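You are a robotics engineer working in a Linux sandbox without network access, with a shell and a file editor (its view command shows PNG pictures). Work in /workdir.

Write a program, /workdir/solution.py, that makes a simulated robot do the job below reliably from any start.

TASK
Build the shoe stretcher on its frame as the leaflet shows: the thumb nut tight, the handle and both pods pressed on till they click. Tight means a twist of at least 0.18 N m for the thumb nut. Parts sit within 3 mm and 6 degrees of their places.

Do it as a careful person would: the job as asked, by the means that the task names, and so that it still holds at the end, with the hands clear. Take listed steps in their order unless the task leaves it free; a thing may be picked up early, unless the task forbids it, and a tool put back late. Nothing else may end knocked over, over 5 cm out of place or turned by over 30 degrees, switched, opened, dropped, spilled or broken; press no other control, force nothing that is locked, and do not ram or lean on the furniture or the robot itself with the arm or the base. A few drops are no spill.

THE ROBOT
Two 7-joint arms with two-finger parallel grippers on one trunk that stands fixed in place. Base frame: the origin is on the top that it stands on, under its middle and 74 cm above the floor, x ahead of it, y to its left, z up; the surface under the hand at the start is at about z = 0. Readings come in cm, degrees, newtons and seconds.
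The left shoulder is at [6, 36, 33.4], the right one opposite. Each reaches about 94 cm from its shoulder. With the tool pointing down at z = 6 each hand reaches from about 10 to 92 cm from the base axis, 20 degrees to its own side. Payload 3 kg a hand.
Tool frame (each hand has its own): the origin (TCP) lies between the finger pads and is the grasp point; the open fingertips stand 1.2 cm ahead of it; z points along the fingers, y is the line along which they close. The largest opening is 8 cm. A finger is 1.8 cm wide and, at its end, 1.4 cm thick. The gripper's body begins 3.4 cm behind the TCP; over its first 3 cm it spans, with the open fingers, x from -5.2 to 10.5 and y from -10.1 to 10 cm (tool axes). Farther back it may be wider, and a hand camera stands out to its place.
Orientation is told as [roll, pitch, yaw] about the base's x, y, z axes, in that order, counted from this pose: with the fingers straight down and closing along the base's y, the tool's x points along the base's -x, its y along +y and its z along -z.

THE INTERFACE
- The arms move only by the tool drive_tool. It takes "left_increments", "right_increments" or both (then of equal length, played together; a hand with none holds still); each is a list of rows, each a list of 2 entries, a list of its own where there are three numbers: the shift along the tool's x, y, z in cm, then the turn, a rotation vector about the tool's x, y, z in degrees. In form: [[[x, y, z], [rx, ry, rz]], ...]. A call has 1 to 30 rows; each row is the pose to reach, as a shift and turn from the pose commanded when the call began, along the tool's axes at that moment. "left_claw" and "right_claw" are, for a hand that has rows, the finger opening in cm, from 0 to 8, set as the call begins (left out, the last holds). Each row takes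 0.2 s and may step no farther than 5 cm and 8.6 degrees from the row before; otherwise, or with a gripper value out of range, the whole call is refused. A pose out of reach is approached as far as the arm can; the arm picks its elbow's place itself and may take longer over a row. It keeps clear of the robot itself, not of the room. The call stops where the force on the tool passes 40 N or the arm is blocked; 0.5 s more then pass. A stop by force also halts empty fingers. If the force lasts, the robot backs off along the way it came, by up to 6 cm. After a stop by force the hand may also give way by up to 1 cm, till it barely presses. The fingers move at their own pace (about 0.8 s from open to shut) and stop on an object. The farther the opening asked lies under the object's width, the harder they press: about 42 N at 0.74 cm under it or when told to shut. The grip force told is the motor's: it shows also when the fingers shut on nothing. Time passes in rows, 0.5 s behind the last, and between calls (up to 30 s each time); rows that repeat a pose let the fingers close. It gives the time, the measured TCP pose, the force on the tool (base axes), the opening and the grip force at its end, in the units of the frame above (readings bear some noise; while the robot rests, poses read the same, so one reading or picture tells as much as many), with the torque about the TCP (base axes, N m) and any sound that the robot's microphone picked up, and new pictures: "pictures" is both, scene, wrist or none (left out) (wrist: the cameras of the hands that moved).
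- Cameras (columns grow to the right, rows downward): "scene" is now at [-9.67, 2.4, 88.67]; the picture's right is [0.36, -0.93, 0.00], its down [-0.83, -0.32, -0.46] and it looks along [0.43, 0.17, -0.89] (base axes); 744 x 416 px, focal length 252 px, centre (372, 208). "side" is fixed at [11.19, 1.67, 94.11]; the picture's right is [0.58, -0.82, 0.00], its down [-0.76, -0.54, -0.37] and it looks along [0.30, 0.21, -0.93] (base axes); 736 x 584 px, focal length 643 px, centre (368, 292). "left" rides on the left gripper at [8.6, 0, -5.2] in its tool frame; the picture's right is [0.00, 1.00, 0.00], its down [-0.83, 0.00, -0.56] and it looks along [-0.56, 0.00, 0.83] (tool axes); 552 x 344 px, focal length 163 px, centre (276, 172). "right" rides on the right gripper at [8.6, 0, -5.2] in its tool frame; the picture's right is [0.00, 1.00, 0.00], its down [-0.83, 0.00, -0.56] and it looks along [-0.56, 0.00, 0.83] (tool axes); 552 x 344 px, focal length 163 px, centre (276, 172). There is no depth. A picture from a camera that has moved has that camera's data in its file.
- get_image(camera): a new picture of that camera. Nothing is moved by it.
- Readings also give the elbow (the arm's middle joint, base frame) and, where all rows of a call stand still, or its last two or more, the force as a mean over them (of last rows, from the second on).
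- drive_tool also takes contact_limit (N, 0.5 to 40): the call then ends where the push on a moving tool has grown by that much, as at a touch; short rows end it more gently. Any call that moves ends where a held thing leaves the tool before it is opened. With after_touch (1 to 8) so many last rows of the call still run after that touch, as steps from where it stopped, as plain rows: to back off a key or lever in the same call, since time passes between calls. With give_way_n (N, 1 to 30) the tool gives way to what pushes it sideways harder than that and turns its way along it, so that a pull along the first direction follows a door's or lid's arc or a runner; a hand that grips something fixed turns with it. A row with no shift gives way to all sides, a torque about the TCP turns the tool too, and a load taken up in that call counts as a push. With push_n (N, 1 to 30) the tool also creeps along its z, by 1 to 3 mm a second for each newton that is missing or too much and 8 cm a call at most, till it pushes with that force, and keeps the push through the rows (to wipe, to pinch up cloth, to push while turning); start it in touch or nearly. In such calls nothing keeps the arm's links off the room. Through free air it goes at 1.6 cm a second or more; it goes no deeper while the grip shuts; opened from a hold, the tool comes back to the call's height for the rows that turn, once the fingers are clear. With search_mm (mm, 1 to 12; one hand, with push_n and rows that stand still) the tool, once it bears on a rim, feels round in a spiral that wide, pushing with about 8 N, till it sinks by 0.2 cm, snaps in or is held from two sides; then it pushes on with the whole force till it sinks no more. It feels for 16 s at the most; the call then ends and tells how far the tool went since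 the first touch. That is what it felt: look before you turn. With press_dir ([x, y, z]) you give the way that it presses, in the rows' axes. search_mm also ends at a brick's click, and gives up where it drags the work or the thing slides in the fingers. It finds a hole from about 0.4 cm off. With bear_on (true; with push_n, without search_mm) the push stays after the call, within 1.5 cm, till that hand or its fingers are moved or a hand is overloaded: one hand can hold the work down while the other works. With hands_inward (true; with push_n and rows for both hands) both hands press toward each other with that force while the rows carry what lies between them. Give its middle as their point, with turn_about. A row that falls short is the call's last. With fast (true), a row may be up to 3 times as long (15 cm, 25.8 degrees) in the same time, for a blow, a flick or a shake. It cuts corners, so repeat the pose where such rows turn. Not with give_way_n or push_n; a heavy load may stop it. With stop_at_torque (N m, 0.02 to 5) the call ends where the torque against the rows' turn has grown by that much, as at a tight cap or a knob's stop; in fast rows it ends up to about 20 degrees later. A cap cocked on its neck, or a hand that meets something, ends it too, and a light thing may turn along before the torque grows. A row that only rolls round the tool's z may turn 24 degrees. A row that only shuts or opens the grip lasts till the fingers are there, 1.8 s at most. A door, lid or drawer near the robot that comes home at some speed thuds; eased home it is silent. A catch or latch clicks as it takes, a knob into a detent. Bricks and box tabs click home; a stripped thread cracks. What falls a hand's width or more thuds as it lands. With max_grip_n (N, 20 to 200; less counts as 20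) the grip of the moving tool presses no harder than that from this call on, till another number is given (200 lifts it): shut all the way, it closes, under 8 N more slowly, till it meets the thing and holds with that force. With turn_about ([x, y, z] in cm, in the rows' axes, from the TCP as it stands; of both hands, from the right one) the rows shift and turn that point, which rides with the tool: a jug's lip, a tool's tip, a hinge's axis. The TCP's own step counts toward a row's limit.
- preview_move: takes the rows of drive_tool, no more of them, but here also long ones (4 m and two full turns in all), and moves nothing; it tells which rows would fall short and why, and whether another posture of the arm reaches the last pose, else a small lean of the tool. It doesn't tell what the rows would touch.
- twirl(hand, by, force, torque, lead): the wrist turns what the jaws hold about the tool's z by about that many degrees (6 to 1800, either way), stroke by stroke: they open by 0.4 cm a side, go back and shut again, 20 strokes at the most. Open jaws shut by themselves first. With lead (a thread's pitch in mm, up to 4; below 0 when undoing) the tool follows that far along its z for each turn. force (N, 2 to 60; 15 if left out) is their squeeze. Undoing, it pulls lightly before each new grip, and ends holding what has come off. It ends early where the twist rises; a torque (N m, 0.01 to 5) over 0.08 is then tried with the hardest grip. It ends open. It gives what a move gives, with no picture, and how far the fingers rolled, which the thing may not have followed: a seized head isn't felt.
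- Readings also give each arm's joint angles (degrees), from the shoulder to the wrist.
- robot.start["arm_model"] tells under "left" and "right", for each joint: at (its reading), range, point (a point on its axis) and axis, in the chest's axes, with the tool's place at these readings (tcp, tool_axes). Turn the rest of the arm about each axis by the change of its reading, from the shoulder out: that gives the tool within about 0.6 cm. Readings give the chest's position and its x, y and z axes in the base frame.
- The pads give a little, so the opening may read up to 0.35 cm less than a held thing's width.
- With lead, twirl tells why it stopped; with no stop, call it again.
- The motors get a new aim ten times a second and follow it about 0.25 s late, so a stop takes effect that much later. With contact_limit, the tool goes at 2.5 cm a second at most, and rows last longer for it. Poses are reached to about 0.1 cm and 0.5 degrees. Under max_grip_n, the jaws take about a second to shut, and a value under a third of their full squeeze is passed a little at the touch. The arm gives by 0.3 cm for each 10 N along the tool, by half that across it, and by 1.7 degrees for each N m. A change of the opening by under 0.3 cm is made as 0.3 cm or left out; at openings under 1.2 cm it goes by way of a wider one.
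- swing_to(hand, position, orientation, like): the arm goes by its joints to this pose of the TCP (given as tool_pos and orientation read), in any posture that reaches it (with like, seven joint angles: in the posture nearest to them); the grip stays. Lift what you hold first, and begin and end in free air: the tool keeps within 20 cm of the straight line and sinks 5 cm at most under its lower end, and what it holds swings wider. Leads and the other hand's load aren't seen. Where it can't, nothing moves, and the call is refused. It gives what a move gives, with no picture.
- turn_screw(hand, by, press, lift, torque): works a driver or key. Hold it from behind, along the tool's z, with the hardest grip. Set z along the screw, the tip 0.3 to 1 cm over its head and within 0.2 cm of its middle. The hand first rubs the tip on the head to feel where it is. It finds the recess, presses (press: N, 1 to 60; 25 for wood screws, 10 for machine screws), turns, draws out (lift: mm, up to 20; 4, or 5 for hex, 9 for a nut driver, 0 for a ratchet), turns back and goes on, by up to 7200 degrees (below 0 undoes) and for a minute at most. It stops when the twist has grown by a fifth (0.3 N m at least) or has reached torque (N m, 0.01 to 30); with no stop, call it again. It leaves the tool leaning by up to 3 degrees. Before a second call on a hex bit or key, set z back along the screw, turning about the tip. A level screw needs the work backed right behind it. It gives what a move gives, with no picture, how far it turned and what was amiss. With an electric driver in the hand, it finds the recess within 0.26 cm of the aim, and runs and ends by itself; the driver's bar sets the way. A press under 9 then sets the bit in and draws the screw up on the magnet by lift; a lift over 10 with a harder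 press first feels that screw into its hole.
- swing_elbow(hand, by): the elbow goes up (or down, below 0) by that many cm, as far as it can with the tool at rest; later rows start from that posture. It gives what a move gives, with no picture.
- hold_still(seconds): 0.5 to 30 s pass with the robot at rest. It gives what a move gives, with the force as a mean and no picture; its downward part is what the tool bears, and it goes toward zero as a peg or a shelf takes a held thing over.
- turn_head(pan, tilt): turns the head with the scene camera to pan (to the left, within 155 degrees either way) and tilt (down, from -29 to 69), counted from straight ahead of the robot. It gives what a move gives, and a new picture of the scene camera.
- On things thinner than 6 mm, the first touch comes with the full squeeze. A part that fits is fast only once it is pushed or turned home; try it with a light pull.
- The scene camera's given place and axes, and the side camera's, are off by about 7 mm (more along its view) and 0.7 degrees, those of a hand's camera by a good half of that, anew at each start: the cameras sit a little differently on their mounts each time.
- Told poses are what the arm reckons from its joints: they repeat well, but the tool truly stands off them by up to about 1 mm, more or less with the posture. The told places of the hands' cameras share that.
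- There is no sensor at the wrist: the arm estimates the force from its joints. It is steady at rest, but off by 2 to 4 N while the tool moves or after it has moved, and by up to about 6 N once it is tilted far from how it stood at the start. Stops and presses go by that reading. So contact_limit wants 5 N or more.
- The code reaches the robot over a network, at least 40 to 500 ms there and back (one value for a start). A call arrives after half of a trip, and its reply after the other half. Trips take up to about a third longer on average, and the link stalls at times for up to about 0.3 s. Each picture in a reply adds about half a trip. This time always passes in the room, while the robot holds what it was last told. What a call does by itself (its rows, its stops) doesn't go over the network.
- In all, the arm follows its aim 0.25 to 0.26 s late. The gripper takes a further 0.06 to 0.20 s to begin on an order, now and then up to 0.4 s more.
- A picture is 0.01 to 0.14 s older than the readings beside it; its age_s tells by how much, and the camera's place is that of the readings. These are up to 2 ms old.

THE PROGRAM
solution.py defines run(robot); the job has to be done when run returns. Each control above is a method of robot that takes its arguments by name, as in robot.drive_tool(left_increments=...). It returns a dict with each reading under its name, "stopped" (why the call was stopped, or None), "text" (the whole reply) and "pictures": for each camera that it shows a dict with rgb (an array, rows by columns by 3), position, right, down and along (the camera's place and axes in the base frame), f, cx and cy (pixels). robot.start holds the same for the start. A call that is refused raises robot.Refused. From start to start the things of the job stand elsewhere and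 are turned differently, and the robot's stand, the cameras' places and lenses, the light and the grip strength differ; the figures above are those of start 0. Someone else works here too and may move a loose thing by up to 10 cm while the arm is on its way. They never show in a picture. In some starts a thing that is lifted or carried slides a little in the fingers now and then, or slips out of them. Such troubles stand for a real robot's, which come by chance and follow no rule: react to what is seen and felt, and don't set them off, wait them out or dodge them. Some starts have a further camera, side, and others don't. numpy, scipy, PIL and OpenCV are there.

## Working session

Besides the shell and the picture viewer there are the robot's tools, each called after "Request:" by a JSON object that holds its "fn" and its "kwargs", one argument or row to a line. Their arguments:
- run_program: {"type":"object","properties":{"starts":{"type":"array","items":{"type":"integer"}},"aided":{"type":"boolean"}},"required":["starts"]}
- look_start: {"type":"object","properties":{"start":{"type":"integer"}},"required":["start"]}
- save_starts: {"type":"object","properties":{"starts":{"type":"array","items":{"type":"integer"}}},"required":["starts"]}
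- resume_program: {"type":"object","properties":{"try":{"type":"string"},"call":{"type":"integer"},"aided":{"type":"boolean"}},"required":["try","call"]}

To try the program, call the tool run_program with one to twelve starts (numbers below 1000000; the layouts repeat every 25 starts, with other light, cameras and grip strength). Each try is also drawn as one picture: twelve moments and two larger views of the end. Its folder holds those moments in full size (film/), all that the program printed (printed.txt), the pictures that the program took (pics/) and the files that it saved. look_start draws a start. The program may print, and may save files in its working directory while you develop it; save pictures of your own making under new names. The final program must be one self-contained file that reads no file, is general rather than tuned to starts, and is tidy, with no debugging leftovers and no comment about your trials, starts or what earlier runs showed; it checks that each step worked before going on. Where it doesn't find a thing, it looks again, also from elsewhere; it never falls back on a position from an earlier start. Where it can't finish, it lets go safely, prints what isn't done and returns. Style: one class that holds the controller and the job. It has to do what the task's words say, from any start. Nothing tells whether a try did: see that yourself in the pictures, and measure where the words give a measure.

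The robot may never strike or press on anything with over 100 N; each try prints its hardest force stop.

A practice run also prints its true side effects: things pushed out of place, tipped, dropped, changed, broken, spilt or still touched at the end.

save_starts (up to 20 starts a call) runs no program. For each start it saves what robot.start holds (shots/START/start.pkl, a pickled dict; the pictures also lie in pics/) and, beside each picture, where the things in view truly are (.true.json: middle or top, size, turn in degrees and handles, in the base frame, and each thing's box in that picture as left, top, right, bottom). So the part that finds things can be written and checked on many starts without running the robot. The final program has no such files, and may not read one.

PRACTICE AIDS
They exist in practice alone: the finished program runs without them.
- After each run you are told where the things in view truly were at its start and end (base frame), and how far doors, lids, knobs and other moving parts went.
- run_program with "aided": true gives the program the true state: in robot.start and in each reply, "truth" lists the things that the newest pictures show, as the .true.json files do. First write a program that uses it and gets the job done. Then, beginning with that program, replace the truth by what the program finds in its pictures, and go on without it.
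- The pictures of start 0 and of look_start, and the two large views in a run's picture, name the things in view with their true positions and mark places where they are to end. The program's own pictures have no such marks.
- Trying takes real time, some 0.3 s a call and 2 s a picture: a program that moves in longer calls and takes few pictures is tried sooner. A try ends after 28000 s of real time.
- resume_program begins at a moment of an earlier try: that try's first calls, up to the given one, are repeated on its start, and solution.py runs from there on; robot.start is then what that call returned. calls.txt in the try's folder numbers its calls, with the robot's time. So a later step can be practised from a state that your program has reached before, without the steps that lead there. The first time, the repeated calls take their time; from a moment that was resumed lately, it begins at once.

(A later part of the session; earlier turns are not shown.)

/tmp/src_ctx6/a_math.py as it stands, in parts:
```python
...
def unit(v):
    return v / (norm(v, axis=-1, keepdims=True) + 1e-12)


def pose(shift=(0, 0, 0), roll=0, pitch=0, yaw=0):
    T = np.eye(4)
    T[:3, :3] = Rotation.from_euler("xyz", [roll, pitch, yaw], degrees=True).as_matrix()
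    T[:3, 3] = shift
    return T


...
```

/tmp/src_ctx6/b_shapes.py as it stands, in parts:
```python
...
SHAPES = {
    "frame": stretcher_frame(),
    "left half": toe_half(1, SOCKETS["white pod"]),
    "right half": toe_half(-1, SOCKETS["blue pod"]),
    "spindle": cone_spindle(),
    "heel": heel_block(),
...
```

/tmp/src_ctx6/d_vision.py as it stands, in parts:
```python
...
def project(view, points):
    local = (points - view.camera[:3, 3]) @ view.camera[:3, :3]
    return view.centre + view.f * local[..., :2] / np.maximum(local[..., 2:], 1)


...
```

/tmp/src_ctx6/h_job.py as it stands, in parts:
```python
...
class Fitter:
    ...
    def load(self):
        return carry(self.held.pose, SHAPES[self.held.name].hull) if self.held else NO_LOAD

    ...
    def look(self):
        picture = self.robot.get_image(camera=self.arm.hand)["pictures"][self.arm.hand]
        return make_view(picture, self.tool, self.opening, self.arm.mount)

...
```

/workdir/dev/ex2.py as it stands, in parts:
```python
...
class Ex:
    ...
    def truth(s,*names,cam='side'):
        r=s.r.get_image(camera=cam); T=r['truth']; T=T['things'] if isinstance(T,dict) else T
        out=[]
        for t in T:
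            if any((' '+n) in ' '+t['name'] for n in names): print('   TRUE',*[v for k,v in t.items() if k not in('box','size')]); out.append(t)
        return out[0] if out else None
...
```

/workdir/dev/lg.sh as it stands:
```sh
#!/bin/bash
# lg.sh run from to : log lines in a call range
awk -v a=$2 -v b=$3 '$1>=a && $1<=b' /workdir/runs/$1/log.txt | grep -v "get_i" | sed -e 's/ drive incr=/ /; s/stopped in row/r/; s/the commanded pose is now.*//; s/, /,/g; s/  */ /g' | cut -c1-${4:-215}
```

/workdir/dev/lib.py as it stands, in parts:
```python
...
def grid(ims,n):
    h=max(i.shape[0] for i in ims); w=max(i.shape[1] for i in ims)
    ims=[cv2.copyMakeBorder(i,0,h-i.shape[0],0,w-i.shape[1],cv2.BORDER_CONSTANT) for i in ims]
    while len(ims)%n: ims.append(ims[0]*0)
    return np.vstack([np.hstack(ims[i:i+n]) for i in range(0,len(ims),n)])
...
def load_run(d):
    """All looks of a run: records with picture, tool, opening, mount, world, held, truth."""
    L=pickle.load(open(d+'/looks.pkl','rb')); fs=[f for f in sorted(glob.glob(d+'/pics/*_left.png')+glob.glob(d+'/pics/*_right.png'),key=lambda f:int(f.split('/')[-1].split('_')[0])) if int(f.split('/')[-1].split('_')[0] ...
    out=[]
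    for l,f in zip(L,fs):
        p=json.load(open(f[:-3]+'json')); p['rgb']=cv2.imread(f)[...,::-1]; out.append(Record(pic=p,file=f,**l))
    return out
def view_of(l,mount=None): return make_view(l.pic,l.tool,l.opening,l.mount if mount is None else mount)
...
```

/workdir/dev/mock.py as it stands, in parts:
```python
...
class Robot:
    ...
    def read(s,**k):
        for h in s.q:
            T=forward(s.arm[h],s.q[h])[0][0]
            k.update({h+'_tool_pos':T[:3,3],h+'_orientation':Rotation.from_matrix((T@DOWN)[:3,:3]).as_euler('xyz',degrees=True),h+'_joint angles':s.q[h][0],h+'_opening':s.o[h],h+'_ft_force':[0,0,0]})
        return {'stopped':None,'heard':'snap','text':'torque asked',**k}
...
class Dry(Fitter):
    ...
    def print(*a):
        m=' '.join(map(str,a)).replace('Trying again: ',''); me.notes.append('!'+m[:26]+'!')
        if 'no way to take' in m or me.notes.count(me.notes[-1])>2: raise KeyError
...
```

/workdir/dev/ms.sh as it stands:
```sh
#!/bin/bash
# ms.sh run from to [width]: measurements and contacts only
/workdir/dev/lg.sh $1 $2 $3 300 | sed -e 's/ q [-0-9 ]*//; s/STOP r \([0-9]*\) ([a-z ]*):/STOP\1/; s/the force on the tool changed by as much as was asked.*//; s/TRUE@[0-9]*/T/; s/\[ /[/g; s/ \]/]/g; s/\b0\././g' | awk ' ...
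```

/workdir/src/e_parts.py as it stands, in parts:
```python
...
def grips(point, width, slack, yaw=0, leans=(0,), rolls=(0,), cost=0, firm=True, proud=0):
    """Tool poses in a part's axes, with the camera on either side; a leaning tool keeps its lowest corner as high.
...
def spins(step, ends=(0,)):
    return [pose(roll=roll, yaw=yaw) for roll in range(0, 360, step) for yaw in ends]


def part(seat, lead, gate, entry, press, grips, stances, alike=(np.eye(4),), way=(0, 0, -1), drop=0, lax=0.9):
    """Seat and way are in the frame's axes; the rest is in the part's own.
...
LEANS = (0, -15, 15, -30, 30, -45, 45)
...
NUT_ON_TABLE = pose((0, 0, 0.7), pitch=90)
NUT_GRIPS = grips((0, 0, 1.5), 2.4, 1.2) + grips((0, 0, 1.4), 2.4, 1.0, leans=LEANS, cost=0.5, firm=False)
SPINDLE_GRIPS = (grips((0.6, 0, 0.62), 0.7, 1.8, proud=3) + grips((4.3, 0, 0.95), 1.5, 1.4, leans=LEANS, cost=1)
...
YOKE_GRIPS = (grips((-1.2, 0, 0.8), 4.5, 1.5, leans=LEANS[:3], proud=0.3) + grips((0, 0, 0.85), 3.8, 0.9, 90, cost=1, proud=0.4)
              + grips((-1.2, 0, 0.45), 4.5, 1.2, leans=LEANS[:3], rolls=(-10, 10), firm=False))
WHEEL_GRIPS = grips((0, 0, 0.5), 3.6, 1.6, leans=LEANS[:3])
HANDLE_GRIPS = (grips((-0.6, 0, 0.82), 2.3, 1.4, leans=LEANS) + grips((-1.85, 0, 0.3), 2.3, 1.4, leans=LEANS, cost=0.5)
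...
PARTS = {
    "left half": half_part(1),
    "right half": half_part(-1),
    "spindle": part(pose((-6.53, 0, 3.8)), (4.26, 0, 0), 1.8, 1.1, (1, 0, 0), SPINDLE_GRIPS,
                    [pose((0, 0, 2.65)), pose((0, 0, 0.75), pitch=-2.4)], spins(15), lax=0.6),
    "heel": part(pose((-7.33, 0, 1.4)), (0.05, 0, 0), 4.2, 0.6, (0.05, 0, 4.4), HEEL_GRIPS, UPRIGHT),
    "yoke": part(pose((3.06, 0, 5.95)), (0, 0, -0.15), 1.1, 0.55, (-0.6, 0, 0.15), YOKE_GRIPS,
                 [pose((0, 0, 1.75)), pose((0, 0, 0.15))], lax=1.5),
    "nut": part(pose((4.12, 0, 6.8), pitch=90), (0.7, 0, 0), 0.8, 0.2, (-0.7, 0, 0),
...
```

```bash
cd /workdir && export OMP_NUM_THREADS=1; python - <<'E'
s=open('src/e_parts.py').read()
s=s.replace('''NUT_GRIPS = grips((0, 0, 1.5), 2.4, 1.2) + grips((0, 0, 1.4), 2.4, 1.0, leans=LEANS, cost=0.5, firm=False)''',
'''NUT_GRIPS = (grips((0, 0, 1.5), 2.4, 1.2) + grips((0, 0, 1.4), 2.4, 1, leans=LEANS, cost=0.5, firm=False)
             + grips((0, 0, 1.85), 2.4, 1, leans=(0, -10, 10, -20, 20, -30, 30), cost=2, firm=False))''')
s=s.replace('''              + grips((-1.2, 0, 0.45), 4.5, 1.2, leans=LEANS[:3], rolls=(-10, 10), firm=False))''',
'''              + grips((-1.2, 0, 0.45), 4.5, 1.2, leans=LEANS[:3], rolls=(-10, 10), firm=False)
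              + grips((-1.2, 0, 1.11), 4.5, 1.2, cost=4) + grips((0, 0, 1.11), 3.8, 1.2, 90, cost=4))''')
s=s.replace('''[pose((0, 0, 1.75)), pose((0, 0, 0.15))], lax=1.5),''','''[pose((0, 0, 1.75)), pose((0, 0, 0.15))], spins(180), lax=1.5),''')
open('src/e_parts.py','w').write(s)
E
python dev/v_true.py 028_start0 1 2>&1 | tail -1; grep -n "PLAN nut\|SEE nut" runs/028_start0/log.txt | cut -c1-200 | head; cat dev/v_true.py dev/v_raw.py dev/t_hover.py
```

```text
IndexError: list index out of range
27: 34    75 SEE nut 2.43 [42.   12.55  0.69] hd 35 up [-1. -0. -0.] 13 TRUE@34 [42.0, 12.6, 0.7] -20.0 0
34: 34    75 PLAN nut None 2.1s
35: 34    75 PLAN nut None 3.9s
205:197   402 PLAN nut None 1.8s
211:203   412 SEE nut 1.98 [42.13 12.56  0.7 ] hd -95 up [-1. -0. -0.] 2 TRUE@203 [42.0, 12.6, 0.7] -20.0 0
212:203   412 PLAN nut left stage c13.1 take [42.13 12.56  1.69] 0,30,12 put [44.5  -5.75  1.69] 0,30,20 w2.4 n22 1.6s
214:205   419 SEE nut 2.53 [42.09 12.61  0.7 ] hd -103 up [-1. -0. -0.] 1 TRUE@205 [42.0, 12.6, 0.7] -20.0 0
225:216   435 PLAN nut left mount c0.1 take [44.5  -5.75  1.5 ] 0,0,110 put [36.54 10.62  7.6 ] 0,0,105 w2.4 n18 0.5s
228:219   446 SEE nut 2.53 [44.52 -5.85  0.7 ] hd -59 up [-1.  0. -0.] 1 TRUE@219 [44.4, -5.9, 0.7] -9.0 0
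"""v_true.py run n1,n2..: held part with the nominal grip pose drawn (top) and raw (bottom)."""
exec(open('/workdir/dev/lib.py').read())
L=load_run('/workdir/runs/'+sys.argv[1]); a=[];b=[]
for n in eval('[%s]'%sys.argv[2]):
    i=[i for i,l in enumerate(L) if l.n==n][0]; l=L[i]; h=l.held or L[i+1].held; v=view_of(l); nm=h['name']
    T=l.tool@inv(h['grip'].tool); T=shifted(T,np.array(l.truth[nm]['centre'])-carry(T,SHAPES[nm].centre)) if nm in l.truth else T
    a.append(crop(v,[(nm,T)],330,pad=10)); 
    uv=match(SHAPES[nm],T,v,NOTHING,.3).pixels; lo=np.maximum(uv.min(0).astype(int)-10,0); hi=uv.max(0).astype(int)+10
    im=v.image[lo[1]:hi[1],lo[0]:hi[0],::-1]; k=330/max(im.shape[:2]); b.append(cv2.resize(np.clip(im*max(1,110/im.mean()),0,255).astype(np.uint8),None,fx=k,fy=k,interpolation=cv2.INTER_CUBIC)[::-1,::-1])
cv2.imwrite('/workdir/pics/look.png',grid(a+b,len(a)))
"""v_raw.py name run:n ...: crops of a part without overlay."""
exec(open('/workdir/dev/lib.py').read())
ims=[]; name=sys.argv[1]
for a in sys.argv[2:]:
    r,n=a.split(':'); l=[l for l in load_run('/workdir/runs/'+r) if l.n==int(n)][0]; v=view_of(l)
    T=l.tool@l.held['pose'] if l.held and l.held['name']==name else l.world[name]
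    uv=project(v,carry(T,SHAPES[name].hull)); lo=np.maximum(uv.min(0).astype(int)-10,0); hi=uv.max(0).astype(int)+10
    im=v.image[lo[1]:hi[1],lo[0]:hi[0],::-1]; k=560/max(im.shape[:2])
    im=cv2.resize(im,None,fx=k,fy=k,interpolation=cv2.INTER_CUBIC); im=im+1.0*(im-cv2.GaussianBlur(im,(0,0),12))
    ims.append(np.clip(im*120/im.mean(),0,255).astype(np.uint8))
cv2.imwrite('/workdir/pics/look.png',grid(ims,4))
"""Merits at hover: where the part is, and where it is not."""
exec(open('/workdir/dev/lib.py').read())
import re
rng=np.random.default_rng(0); R={}
for d in sorted(glob.glob('/workdir/runs/'+sys.argv[1])):
    L={l.n:l for l in load_run(d)}; c=Counter()
    for m in re.finditer(r'^ *(\d+) +\d+ SEE ([a-z ]+) ([\d.]+) .*\] 1 TRUE',open(d+'/log.txt').read(),re.M):
        n=m[2]; l=L.get(int(m[1])); c[n]+=1
        if not l or n not in PARTS or n not in l.world or c[n]>2: continue
        v=view_of(l); T=l.world[n]
        if norm(carry(T,SHAPES[n].centre)-l.truth[n]['centre'])>1: continue
        def f(T):
            s,F=sighting(n,[T],[v],l.world); return s,support(SHAPES[n],F,[v],covers_of(l.world,n,F[:3,3]))
        side=unit(np.cross(T[:3,0],UP)) if abs(T[2,0])<.5 else np.array([1.,0,0])
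        R.setdefault(n,[]).append([*f(T),*max(f(shifted(T,side*k*rng.uniform(4.5,6))) for k in (-1,1))])
for n,r in R.items(): r=np.array(r); print(n,len(r),'true min',r[:,:2].min(0),'med',np.median(r[:,:2],axis=0),'false max',r[:,2:].max(0))
```

```bash
cd /workdir && export OMP_NUM_THREADS=1; sed -i 's/pose((0, 0, 0.15))\], spins(180), lax=1.5),/pose((0, 0, 0.15))], lax=1.5),/' src/e_parts.py; cat > dev/t_rest.py <<'E'
exec(open('/workdir/dev/lib.py').read())
from scipy.spatial import ConvexHull
rng=np.random.default_rng(0)
for n in ('left half','heel','nut','wheel','handle','white pod'):
    sh=SHAPES[n]; t=sh.triangles; vol=np.einsum('ij,ij->i',t[:,0],np.cross(t[:,1],t[:,2])); c=(vol[:,None]*t.sum(1)/4).sum(0)/vol.sum()
    P=t.reshape(-1,3); P=P[ConvexHull(P).vertices]-c
    U=unit(rng.normal(size=(1500,3)))
    for it in range(400):
        D=unit(U[:,None]+rng.normal(size=(len(U),8,3))*(.05 if it<300 else .005)); D[:,0]=U
        h=(-(D@P.T)).max(2); U=D[np.arange(len(U)),h.argmin(1)]
    h=(-(U@P.T)).max(1)
    pitch=-np.degrees(np.arcsin(U[:,0])); roll=np.degrees(np.arctan2(U[:,1],U[:,2]))
    if len(PARTS[n].alike)>1: roll*=0
    C=Counter((int(5*round(r/5)),int(2*round(p/2)),round(x,1)) for r,p,x in zip(roll,pitch,h))
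    print(n,c,[(k[0],k[1],float(k[2]),round(v/15)) for k,v in C.most_common(9)])
E
python dev/t_rest.py; grep -n "TRUE.* 127\|slipped" runs/027_start8/log.txt | cut -c1-220 | head -5; dev/ms.sh 027_start8 30 112 170 | tail -22
```

```text
left half [-0.89  1.54  1.69] [(-125, 6, 1.9, 31), (90, 0, 1.5, 29), (0, 0, 1.7, 25), (-135, 10, 1.9, 13), (-95, -90, 6.1, 0), (-100, -90, 6.1, 0), (60, -90, 6.1, 0), (90, -90, 6.1, 0), (95, -90, 6.1, 0)]
heel [0.44 0.   2.11] [(0, 0, 2.1, 21), (95, -4, 2.6, 16), (-95, -4, 2.6, 15), (0, 90, 2.4, 14), (180, 0, 2.3, 9), (-180, 0, 2.3, 8), (110, -68, 2.9, 3), (-110, -68, 2.9, 2), (100, -48, 2.8, 2)]
nut [-0.13  0.   -0.  ] [(0, 2, 1.3, 38), (0, 90, 0.8, 32), (0, -90, 0.6, 30)]
wheel [-0. -0. -0.] [(0, 0, 1.9, 36), (0, -90, 0.7, 33), (0, 90, 0.7, 31)]
handle [0.09 0.   0.  ] [(0, 0, 1.2, 92), (0, 90, 2.2, 7), (0, -90, 2.4, 1)]
white pod [-0.28 -0.   -0.  ] [(0, 0, 0.8, 82), (0, -48, 0.9, 10), (0, -74, 0.9, 7), (0, -90, 0.9, 1)]
117:111   212 !! Trying again: the right half slipped out of the fingers.
 76 171 PLAN right half left mount c0.4 take [26.84 -10.48 2.01] 0,0,-121 put [34.15 2.19 6.3] 0,0,-90 w3.5 n19 .5s
 78 175 SEE right half 2.21 [27.46 -9.46 2.2] hd -121 up [-. -. 1.] 1 T [27.5,-9.5,2.2] -121.0 0
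 80 179 . L 9 cont=10 > [26.75,-10.48,1.96] [.2,.2,-121.1] F [.3,-.4,2.7] o 5.55
 81 181 . L 1 claw=.0 > [26.77,-10.43,1.97] [.2,.2,-121.1] F [.7,-.3,2.3] o 3.53
 85 184 MEAS right half s0.52 slid [.11 -.09 .28 .9 -.05 .17] miss [-.03 -.13 -5.49] [-.1 -1. .3] fr [-.04 .01 .03] c [34.21 3.52 9.13] T [34.2,3.6,9.1] -92.0 2
 87 186 MEAS right half s0.58 slid [.16 -.1 .27 .65 .09 .23] miss [.06 .02 -5.33] [-.1 .1 -.1] fr [-.04 -. -.] c [34.12 3.36 8.93] T [34.1,3.4,8.9] -92.0 3
 88 189 . L 7 cont=7 > [34.17,1.97,7.98] [.7,.1,-89.5] F [-.4,-1.1,3.6] o 3.46
 89 189 MEAS right half s0.55 slid [.29 -.1 .42 -.49 6.93 .32] miss [.05 -.27 -4.86] [-7. 1.2 -.1] fr [-.01 . .02] c [34.12 3.43 7.91] T [34.1,3.3,7.9] -92.0 6
 91 190 MEAS right half s0.57 slid [.32 -.11 .41 -.89 7.15 .32] miss [.01 -.34 -5.8] [-7.1 1.6 -.] fr [-.02 .03 .04] c [34.13 3.52 8.86] T [34.1,3.3,8.8] -92.0 6
 93 192 MEAS right half s0.58 slid [.33 -.14 .42 -.97 7.01 .52] miss [.07 -. -5.25] [.2 .1 .3] fr [.01 .02 .03] c [34.12 3.42 8.9] T [34.1,3.2,8.9] -92.0 3
 95 194 MEAS right half s0.56 slid [.32 -.15 .37 -1.14 6.33 .6] miss [-. -. -5.21] [.9 .2 .4] fr [-. .01 .02] c [34.17 3.43 8.91] T [34.2,3.2,8.9] -92.0 3
 97 196 MEAS right half s0.57 slid [.32 -.15 .3 -2.15 8.21 .61] miss [-.07 -.03 -5.53] [-2. 1. -.2] fr [.02 -. .03] c [34.27 3.34 9.] T [34.3,3.1,8.9] -92.0 2
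 99 198 MEAS right half s0.58 slid [.32 -.15 .3 -2.17 8.23 .63] miss [-.03 -.04 -5.27] [-. .2 .1] fr [-.02 -.01 .02] c [34.21 3.41 8.9] T [34.2,3.2,8.8] -92.0 1
100 200 . L 7 cont=7 > [34.32,1.92,8.09] [-2.2,-8.1,-89.2] F [-1.4,1.2,2.1] o 3.46
101 200 MEAS right half s0.55 slid [.34 -.09 .42 -2.63 14.99 .35] miss [-.06 -.22 -4.91] [-6.9 .5 -.1] fr [. -.01 .01] c [34.26 3.36 7.98] T [34.2,3.0,7.9] -92.0 7
103 202 MEAS right half s0.61 slid [.35 -.07 .41 -2.78 14.91 .11] miss [-.07 -.22 -5.77] [-6.7 .7 -.3] fr [. .01 .04] c [34.28 3.39 8.88] T [34.2,3.0,8.8] -92.0 7
105 204 MEAS right half s0.60 slid [.35 -.06 .4 -2.86 14.71 .05] miss [.03 .12 -5.26] [.4 .2 -.3] fr [.02 .02 .06] c [34.21 3.29 8.95] T [34.1,2.9,8.9] -92.0 0
106 206 . L 7 cont=7 > [34.21,1.82,8.28] [-2.7,-14.8,-89.3] F [-.3,-1.4,2.8] o 3.46
107 206 MEAS right half s0.56 slid [.34 -.01 .42 -3. 21.33 -.21] miss [.02 -.04 -5.02] [-6.4 .4 -.4] fr [.01 .01 .03] c [34.22 3.21 8.13] T [34.1,2.8,8.0] -93.0 6
109 208 MEAS right half s0.64 slid [.34 . .44 -2.94 21.48 -.34] miss [. -.07 -5.8] [-6.5 .3 -.5] fr [.02 -. .04] c [34.26 3.23 8.93] T [34.1,2.8,8.8] -92.0 6
111 212 . L 7 > [26.85,-10.81,5.12] [-2.6,-21.5,-121.5] F [-1.3,.8,2.5] o .0STOP7 the held thing left the tool; 
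111 212 !! Trying again: the right half slipped out of the fingers.
```

```bash
cd /workdir && python - <<'E'
import pickle,re,glob
from collections import Counter
for n,t in pickle.load(open('runs/028_start1/texts.pkl','rb')):
    if 'strokes' in t: print(n,[l for l in t.split('\n') if not l.startswith(('left_','right_','chest','head','clock'))][:6])
E
grep -h "MEAS" runs/028_start*/log.txt runs/027_start*/log.txt | sed -e 's/^ *[0-9]* *[0-9]* MEAS //; s/ slid.*//' | python -c "
import sys,collections,numpy as np
d=collections.defaultdict(list)
for l in sys.stdin:
    n,s=l.rsplit(' s',1); d[n].append(float(s))
for n,v in d.items(): print(n,len(v),np.percentile(v,[0,2,10,50,90]).round(2))
"; dev/ms.sh 028_start1 160 232 190 | cut -c1-200 | head -50
```

```text
202 ['fingers rolled: 290.0', 'strokes: 2', 'stopped: the grip shut on nothing']
204 ['fingers rolled: 0.0', 'strokes: 0', 'stopped: the jaws are shut, and hold nothing']
206 ['fingers rolled: 0.0', 'strokes: 0', 'stopped: the jaws are shut, and hold nothing']
208 ['fingers rolled: 0.0', 'strokes: 0', 'stopped: the jaws are shut, and hold nothing']
210 ['fingers rolled: 0.0', 'strokes: 0', 'stopped: the jaws are shut, and hold nothing']
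212 ['fingers rolled: 0.0', 'strokes: 0', 'stopped: the jaws are shut, and hold nothing']
214 ['fingers rolled: 0.0', 'strokes: 0', 'stopped: the jaws are shut, and hold nothing']
216 ['fingers rolled: 0.0', 'strokes: 0', 'stopped: the jaws are shut, and hold nothing']
left half 51 [0.65 0.67 0.71 0.8  0.87]
right half 61 [0.52 0.55 0.57 0.73 0.87]
spindle 41 [0.57 0.59 0.62 0.71 0.78]
heel 29 [0.62 0.62 0.62 0.66 0.69]
yoke 38 [0.7  0.71 0.75 0.8  0.87]
nut 28 [0.3  0.3  0.31 0.85 0.89]
wheel 27 [0.64 0.69 0.74 0.83 0.9 ]
handle 120 [0.73 0.74 0.78 0.86 0.91]
white pod 41 [0.4  0.51 0.59 0.75 0.84]
blue pod 23 [0.59 0.6  0.64 0.8  0.87]
162 282 SEAT yoke s0.90 off [-. -.01 .03] [.1 -. -.4] T [36.6,11.6,6.0] -90.0 0
162 282 PLAN nut left stage c8.8 take [46.61 15.42 1.6] 0,15,174 put [44.5 -6. 1.59] 0,15,180 w2.4 n22 2.2s
165 291 SEE nut 1.39 [46.58 15.42 .7] hd -112 up [-1. -. .] 1 T [46.7,15.4,1.1] 96.0 46
167 295 . L 9 cont=10 > [46.61,15.31,1.78] [-.3,15.1,172.6] F [-.6,-.1,4.8] o 3.36
168 296 . L 1 claw=.0 > [46.65,15.31,1.78] [-.2,15.1,172.7] F [-.3,1.9,5.8] o 2.34
172 299 MEAS nut s0.35 slid [-.31 .01 .57 -.35 7.18 -.45] miss [-8.37 16.69 4.54] [.2 6.7 -.] fr [.03 .01 -.03] c [44.82 -6.07 2.22] T [44.9,-6.1,3.1] 106.0 41
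174 302 . L 4 cont=8 > [44.78,-5.95,2.19] [-.7,7.8,179.7] F [.2,-.1,-.7] o 2.34
176 304 PLAN nut left mount c0.0 take [44.5 -6. 1.5] 0,0,-165 put [36.51 10.61 7.6] 0,0,-165 w2.4 n19 .4s
178 306 SEE nut 1.20 [44.31 -6.04 .7] hd -40 up [-1. -. .] 1 T [44.6,-6.1,1.0] 104.0 42
178 306 !! Trying again: the nut is no longer where it was seen.
183 312 SEE nut 1.71 [44.44 -6.02 .7] hd 28 up [-1. -. -.] 2 T [44.6,-6.1,1.0] 104.0 42
183 312 PLAN nut left mount c0.0 take [44.44 -6.02 1.5] 0,0,16 put [36.51 10.61 7.6] 0,0,15 w2.4 n19 .4s
186 321 SEE nut 2.00 [44.67 -5.91 .7] hd 35 up [-1. -. -.] 1 T [44.6,-6.1,1.0] 104.0 42
188 325 . L 9 cont=10 > [44.62,-5.87,1.51] [.0,.3,18.8] F [-.3,1.1,.5] o 3.6
189 326 . L 1 claw=.0 > [44.62,-5.87,1.5] [.0,.2,18.8] F [-.4,1.1,.5] o 2.55
193 329 MEAS nut s0.31 slid [-.07 .05 .08 .23 .4 .32] miss [.04 -.11 -1.64] [.6 -.2 -.] fr [.13 . -.03] c [36.6 10.73 8.41] T [36.5,10.7,8.7] 123.0 46
195 330 MEAS nut s0.30 slid [-.08 .05 .09 .36 .87 .35] miss [.07 .06 -1.18] [.8 -.7 -.] fr [.15 . .01] c [36.6 10.56 7.99] T [36.5,10.5,8.3] 123.0 46
197 332 MEAS nut s0.30 slid [-.09 .04 .09 .43 1.51 .36] miss [.01 -.05 -1.1] [1. -1.3 -.] fr [.12 .02 -.01] c [36.63 10.69 7.89] T [36.5,10.6,8.2] 123.0 46
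199 333 MEAS nut s0.30 slid [-.1 .04 .1 .51 1.57 .35] miss [-.04 .02 -1.13] [-.1 -. .] fr [.11 .02 -.02] c [36.66 10.6 7.92] T [36.6,10.5,8.2] 123.0 47
200 335 . L 4 cont=7 > [36.63,10.52,8.43] [.5,-1.6,14.9] F [-2.7,1.5,3.9] o 2.34
201 335 MEAS nut s0.32 slid [-.11 .04 .11 .52 1.61 .36] miss [-.08 .02 -.76] [-. . -.] fr [.14 . -.03] c [36.73 10.59 7.53] T [36.6,10.5,7.9] 123.0 47
202 359 . L twirl by=720 forc=20 torq=.3 lead=1.0 > [36.55,10.47,8.17] [1.0,.8,-95.0] F [-.5,1.0,.2] o .0STOP the grip shut on nothing {'fingers rolled': '290.0','strokes': '2'}
204 362 . L twirl by=720 forc=20 torq=.3 lead=1.0 > [36.51,10.57,8.17] [.1,.3,-95.0] F [-.8,.6,1.3] o .0STOP the jaws are shut,and hold nothing {'fingers rolled': '.0','strokes': '0'}
206 365 . L twirl by=720 forc=20 torq=.3 lead=1.0 > [36.51,10.58,8.17] [-.3,.0,-95.0] F [-1.2,.6,1.1] o .0STOP the jaws are shut,and hold nothing {'fingers rolled': '.0','strokes': '0'}
208 368 . L twirl by=720 forc=20 torq=.3 lead=1.0 > [36.53,10.66,8.18] [.0,-.4,-95.0] F [-1.6,.5,1.0] o .0STOP the jaws are shut,and hold nothing {'fingers rolled': '.0','strokes': '0'}
210 371 . L twirl by=720 forc=20 torq=.3 lead=1.0 > [36.53,10.65,8.18] [.1,.3,-95.0] F [-1.5,.3,.9] o .0STOP the jaws are shut,and hold nothing {'fingers rolled': '.0','strokes': '0'}
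212 374 . L twirl by=720 forc=20 torq=.3 lead=1.0 > [36.48,10.6,8.18] [.1,-.3,-94.9] F [-1.4,1.3,.4] o .0STOP the jaws are shut,and hold nothing {'fingers rolled': '.0','strokes': '0'}
214 376 . L twirl by=720 forc=20 torq=.3 lead=1.0 > [36.47,10.6,8.15] [-.2,.2,-94.9] F [-1.4,1.0,-.1] o .0STOP the jaws are shut,and hold nothing {'fingers rolled': '.0','strokes': '0'}
216 379 . L twirl by=720 forc=20 torq=.3 lead=1.0 > [36.52,10.62,8.19] [.1,-.3,-94.9] F [-1.0,.9,.3] o .0STOP the jaws are shut,and hold nothing {'fingers rolled': '.0','strokes': '0'}
219 382 SEAT nut s0.23 off [. -.01 1.14] [. .1 .] T [36.6,5.8,5.1] 151.0 165
219 382 !! Trying again: the nut does not show on its seat.
220 382 SEAT nut s0.24 off [-.01 -.01 .67] [.3 -.2 .] T [36.6,5.8,5.1] 151.0 165
225 388 SEE nut .83 [33.91 4.75 .7] hd 11 up [-1. . .] 2 T [36.6,5.8,5.1] 151.0 165
228 395 SEE nut 1.42 [39.68 4.47 .86] hd 2 up [-.32 .27 -.91] 3 T [36.6,5.8,5.1] 151.0 165
232 403 SEE nut 1.39 [36.76 6.98 3.] hd 88 up [-.51 -.76 -.41] 4 T [36.6,5.8,5.1] 151.0 165
```

```bash
cd /workdir && export OMP_NUM_THREADS=1; cat > dev/v_at.py <<'E'
"""v_at.py name run:n ...: raw crops round the true centre of a part."""
exec(open('/workdir/dev/lib.py').read())
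ims=[]; name=sys.argv[1]; C={}
for a in sys.argv[2:]:
    r,n=a.split(':'); C.setdefault(r,load_run('/workdir/runs/'+r)); l=[l for l in C[r] if l.n==int(n)][0]; v=view_of(l)
    c=np.array(l.truth[name]['centre']); u=project(v,c); rad=1.25*SHAPES[name].radius*v.f/norm(c-v.camera[:3,3])+3
    im=cv2.getRectSubPix(v.image[...,::-1].copy(),(int(2*rad),)*2,tuple(map(float,u))); im=cv2.resize(im,(300,300),interpolation=cv2.INTER_CUBIC)
    ims.append(np.clip(im*120/im.mean(),0,255).astype(np.uint8)[::-1,::-1])
cv2.imwrite('/workdir/pics/look.png',grid(ims,5))
E
r=028_start1; python dev/v_at.py nut $r:165 $r:169 $r:172 $r:178 $r:186 $r:190 $r:193 $r:219 $r:225 $r:228 && echo ok
```

```text
ok
```

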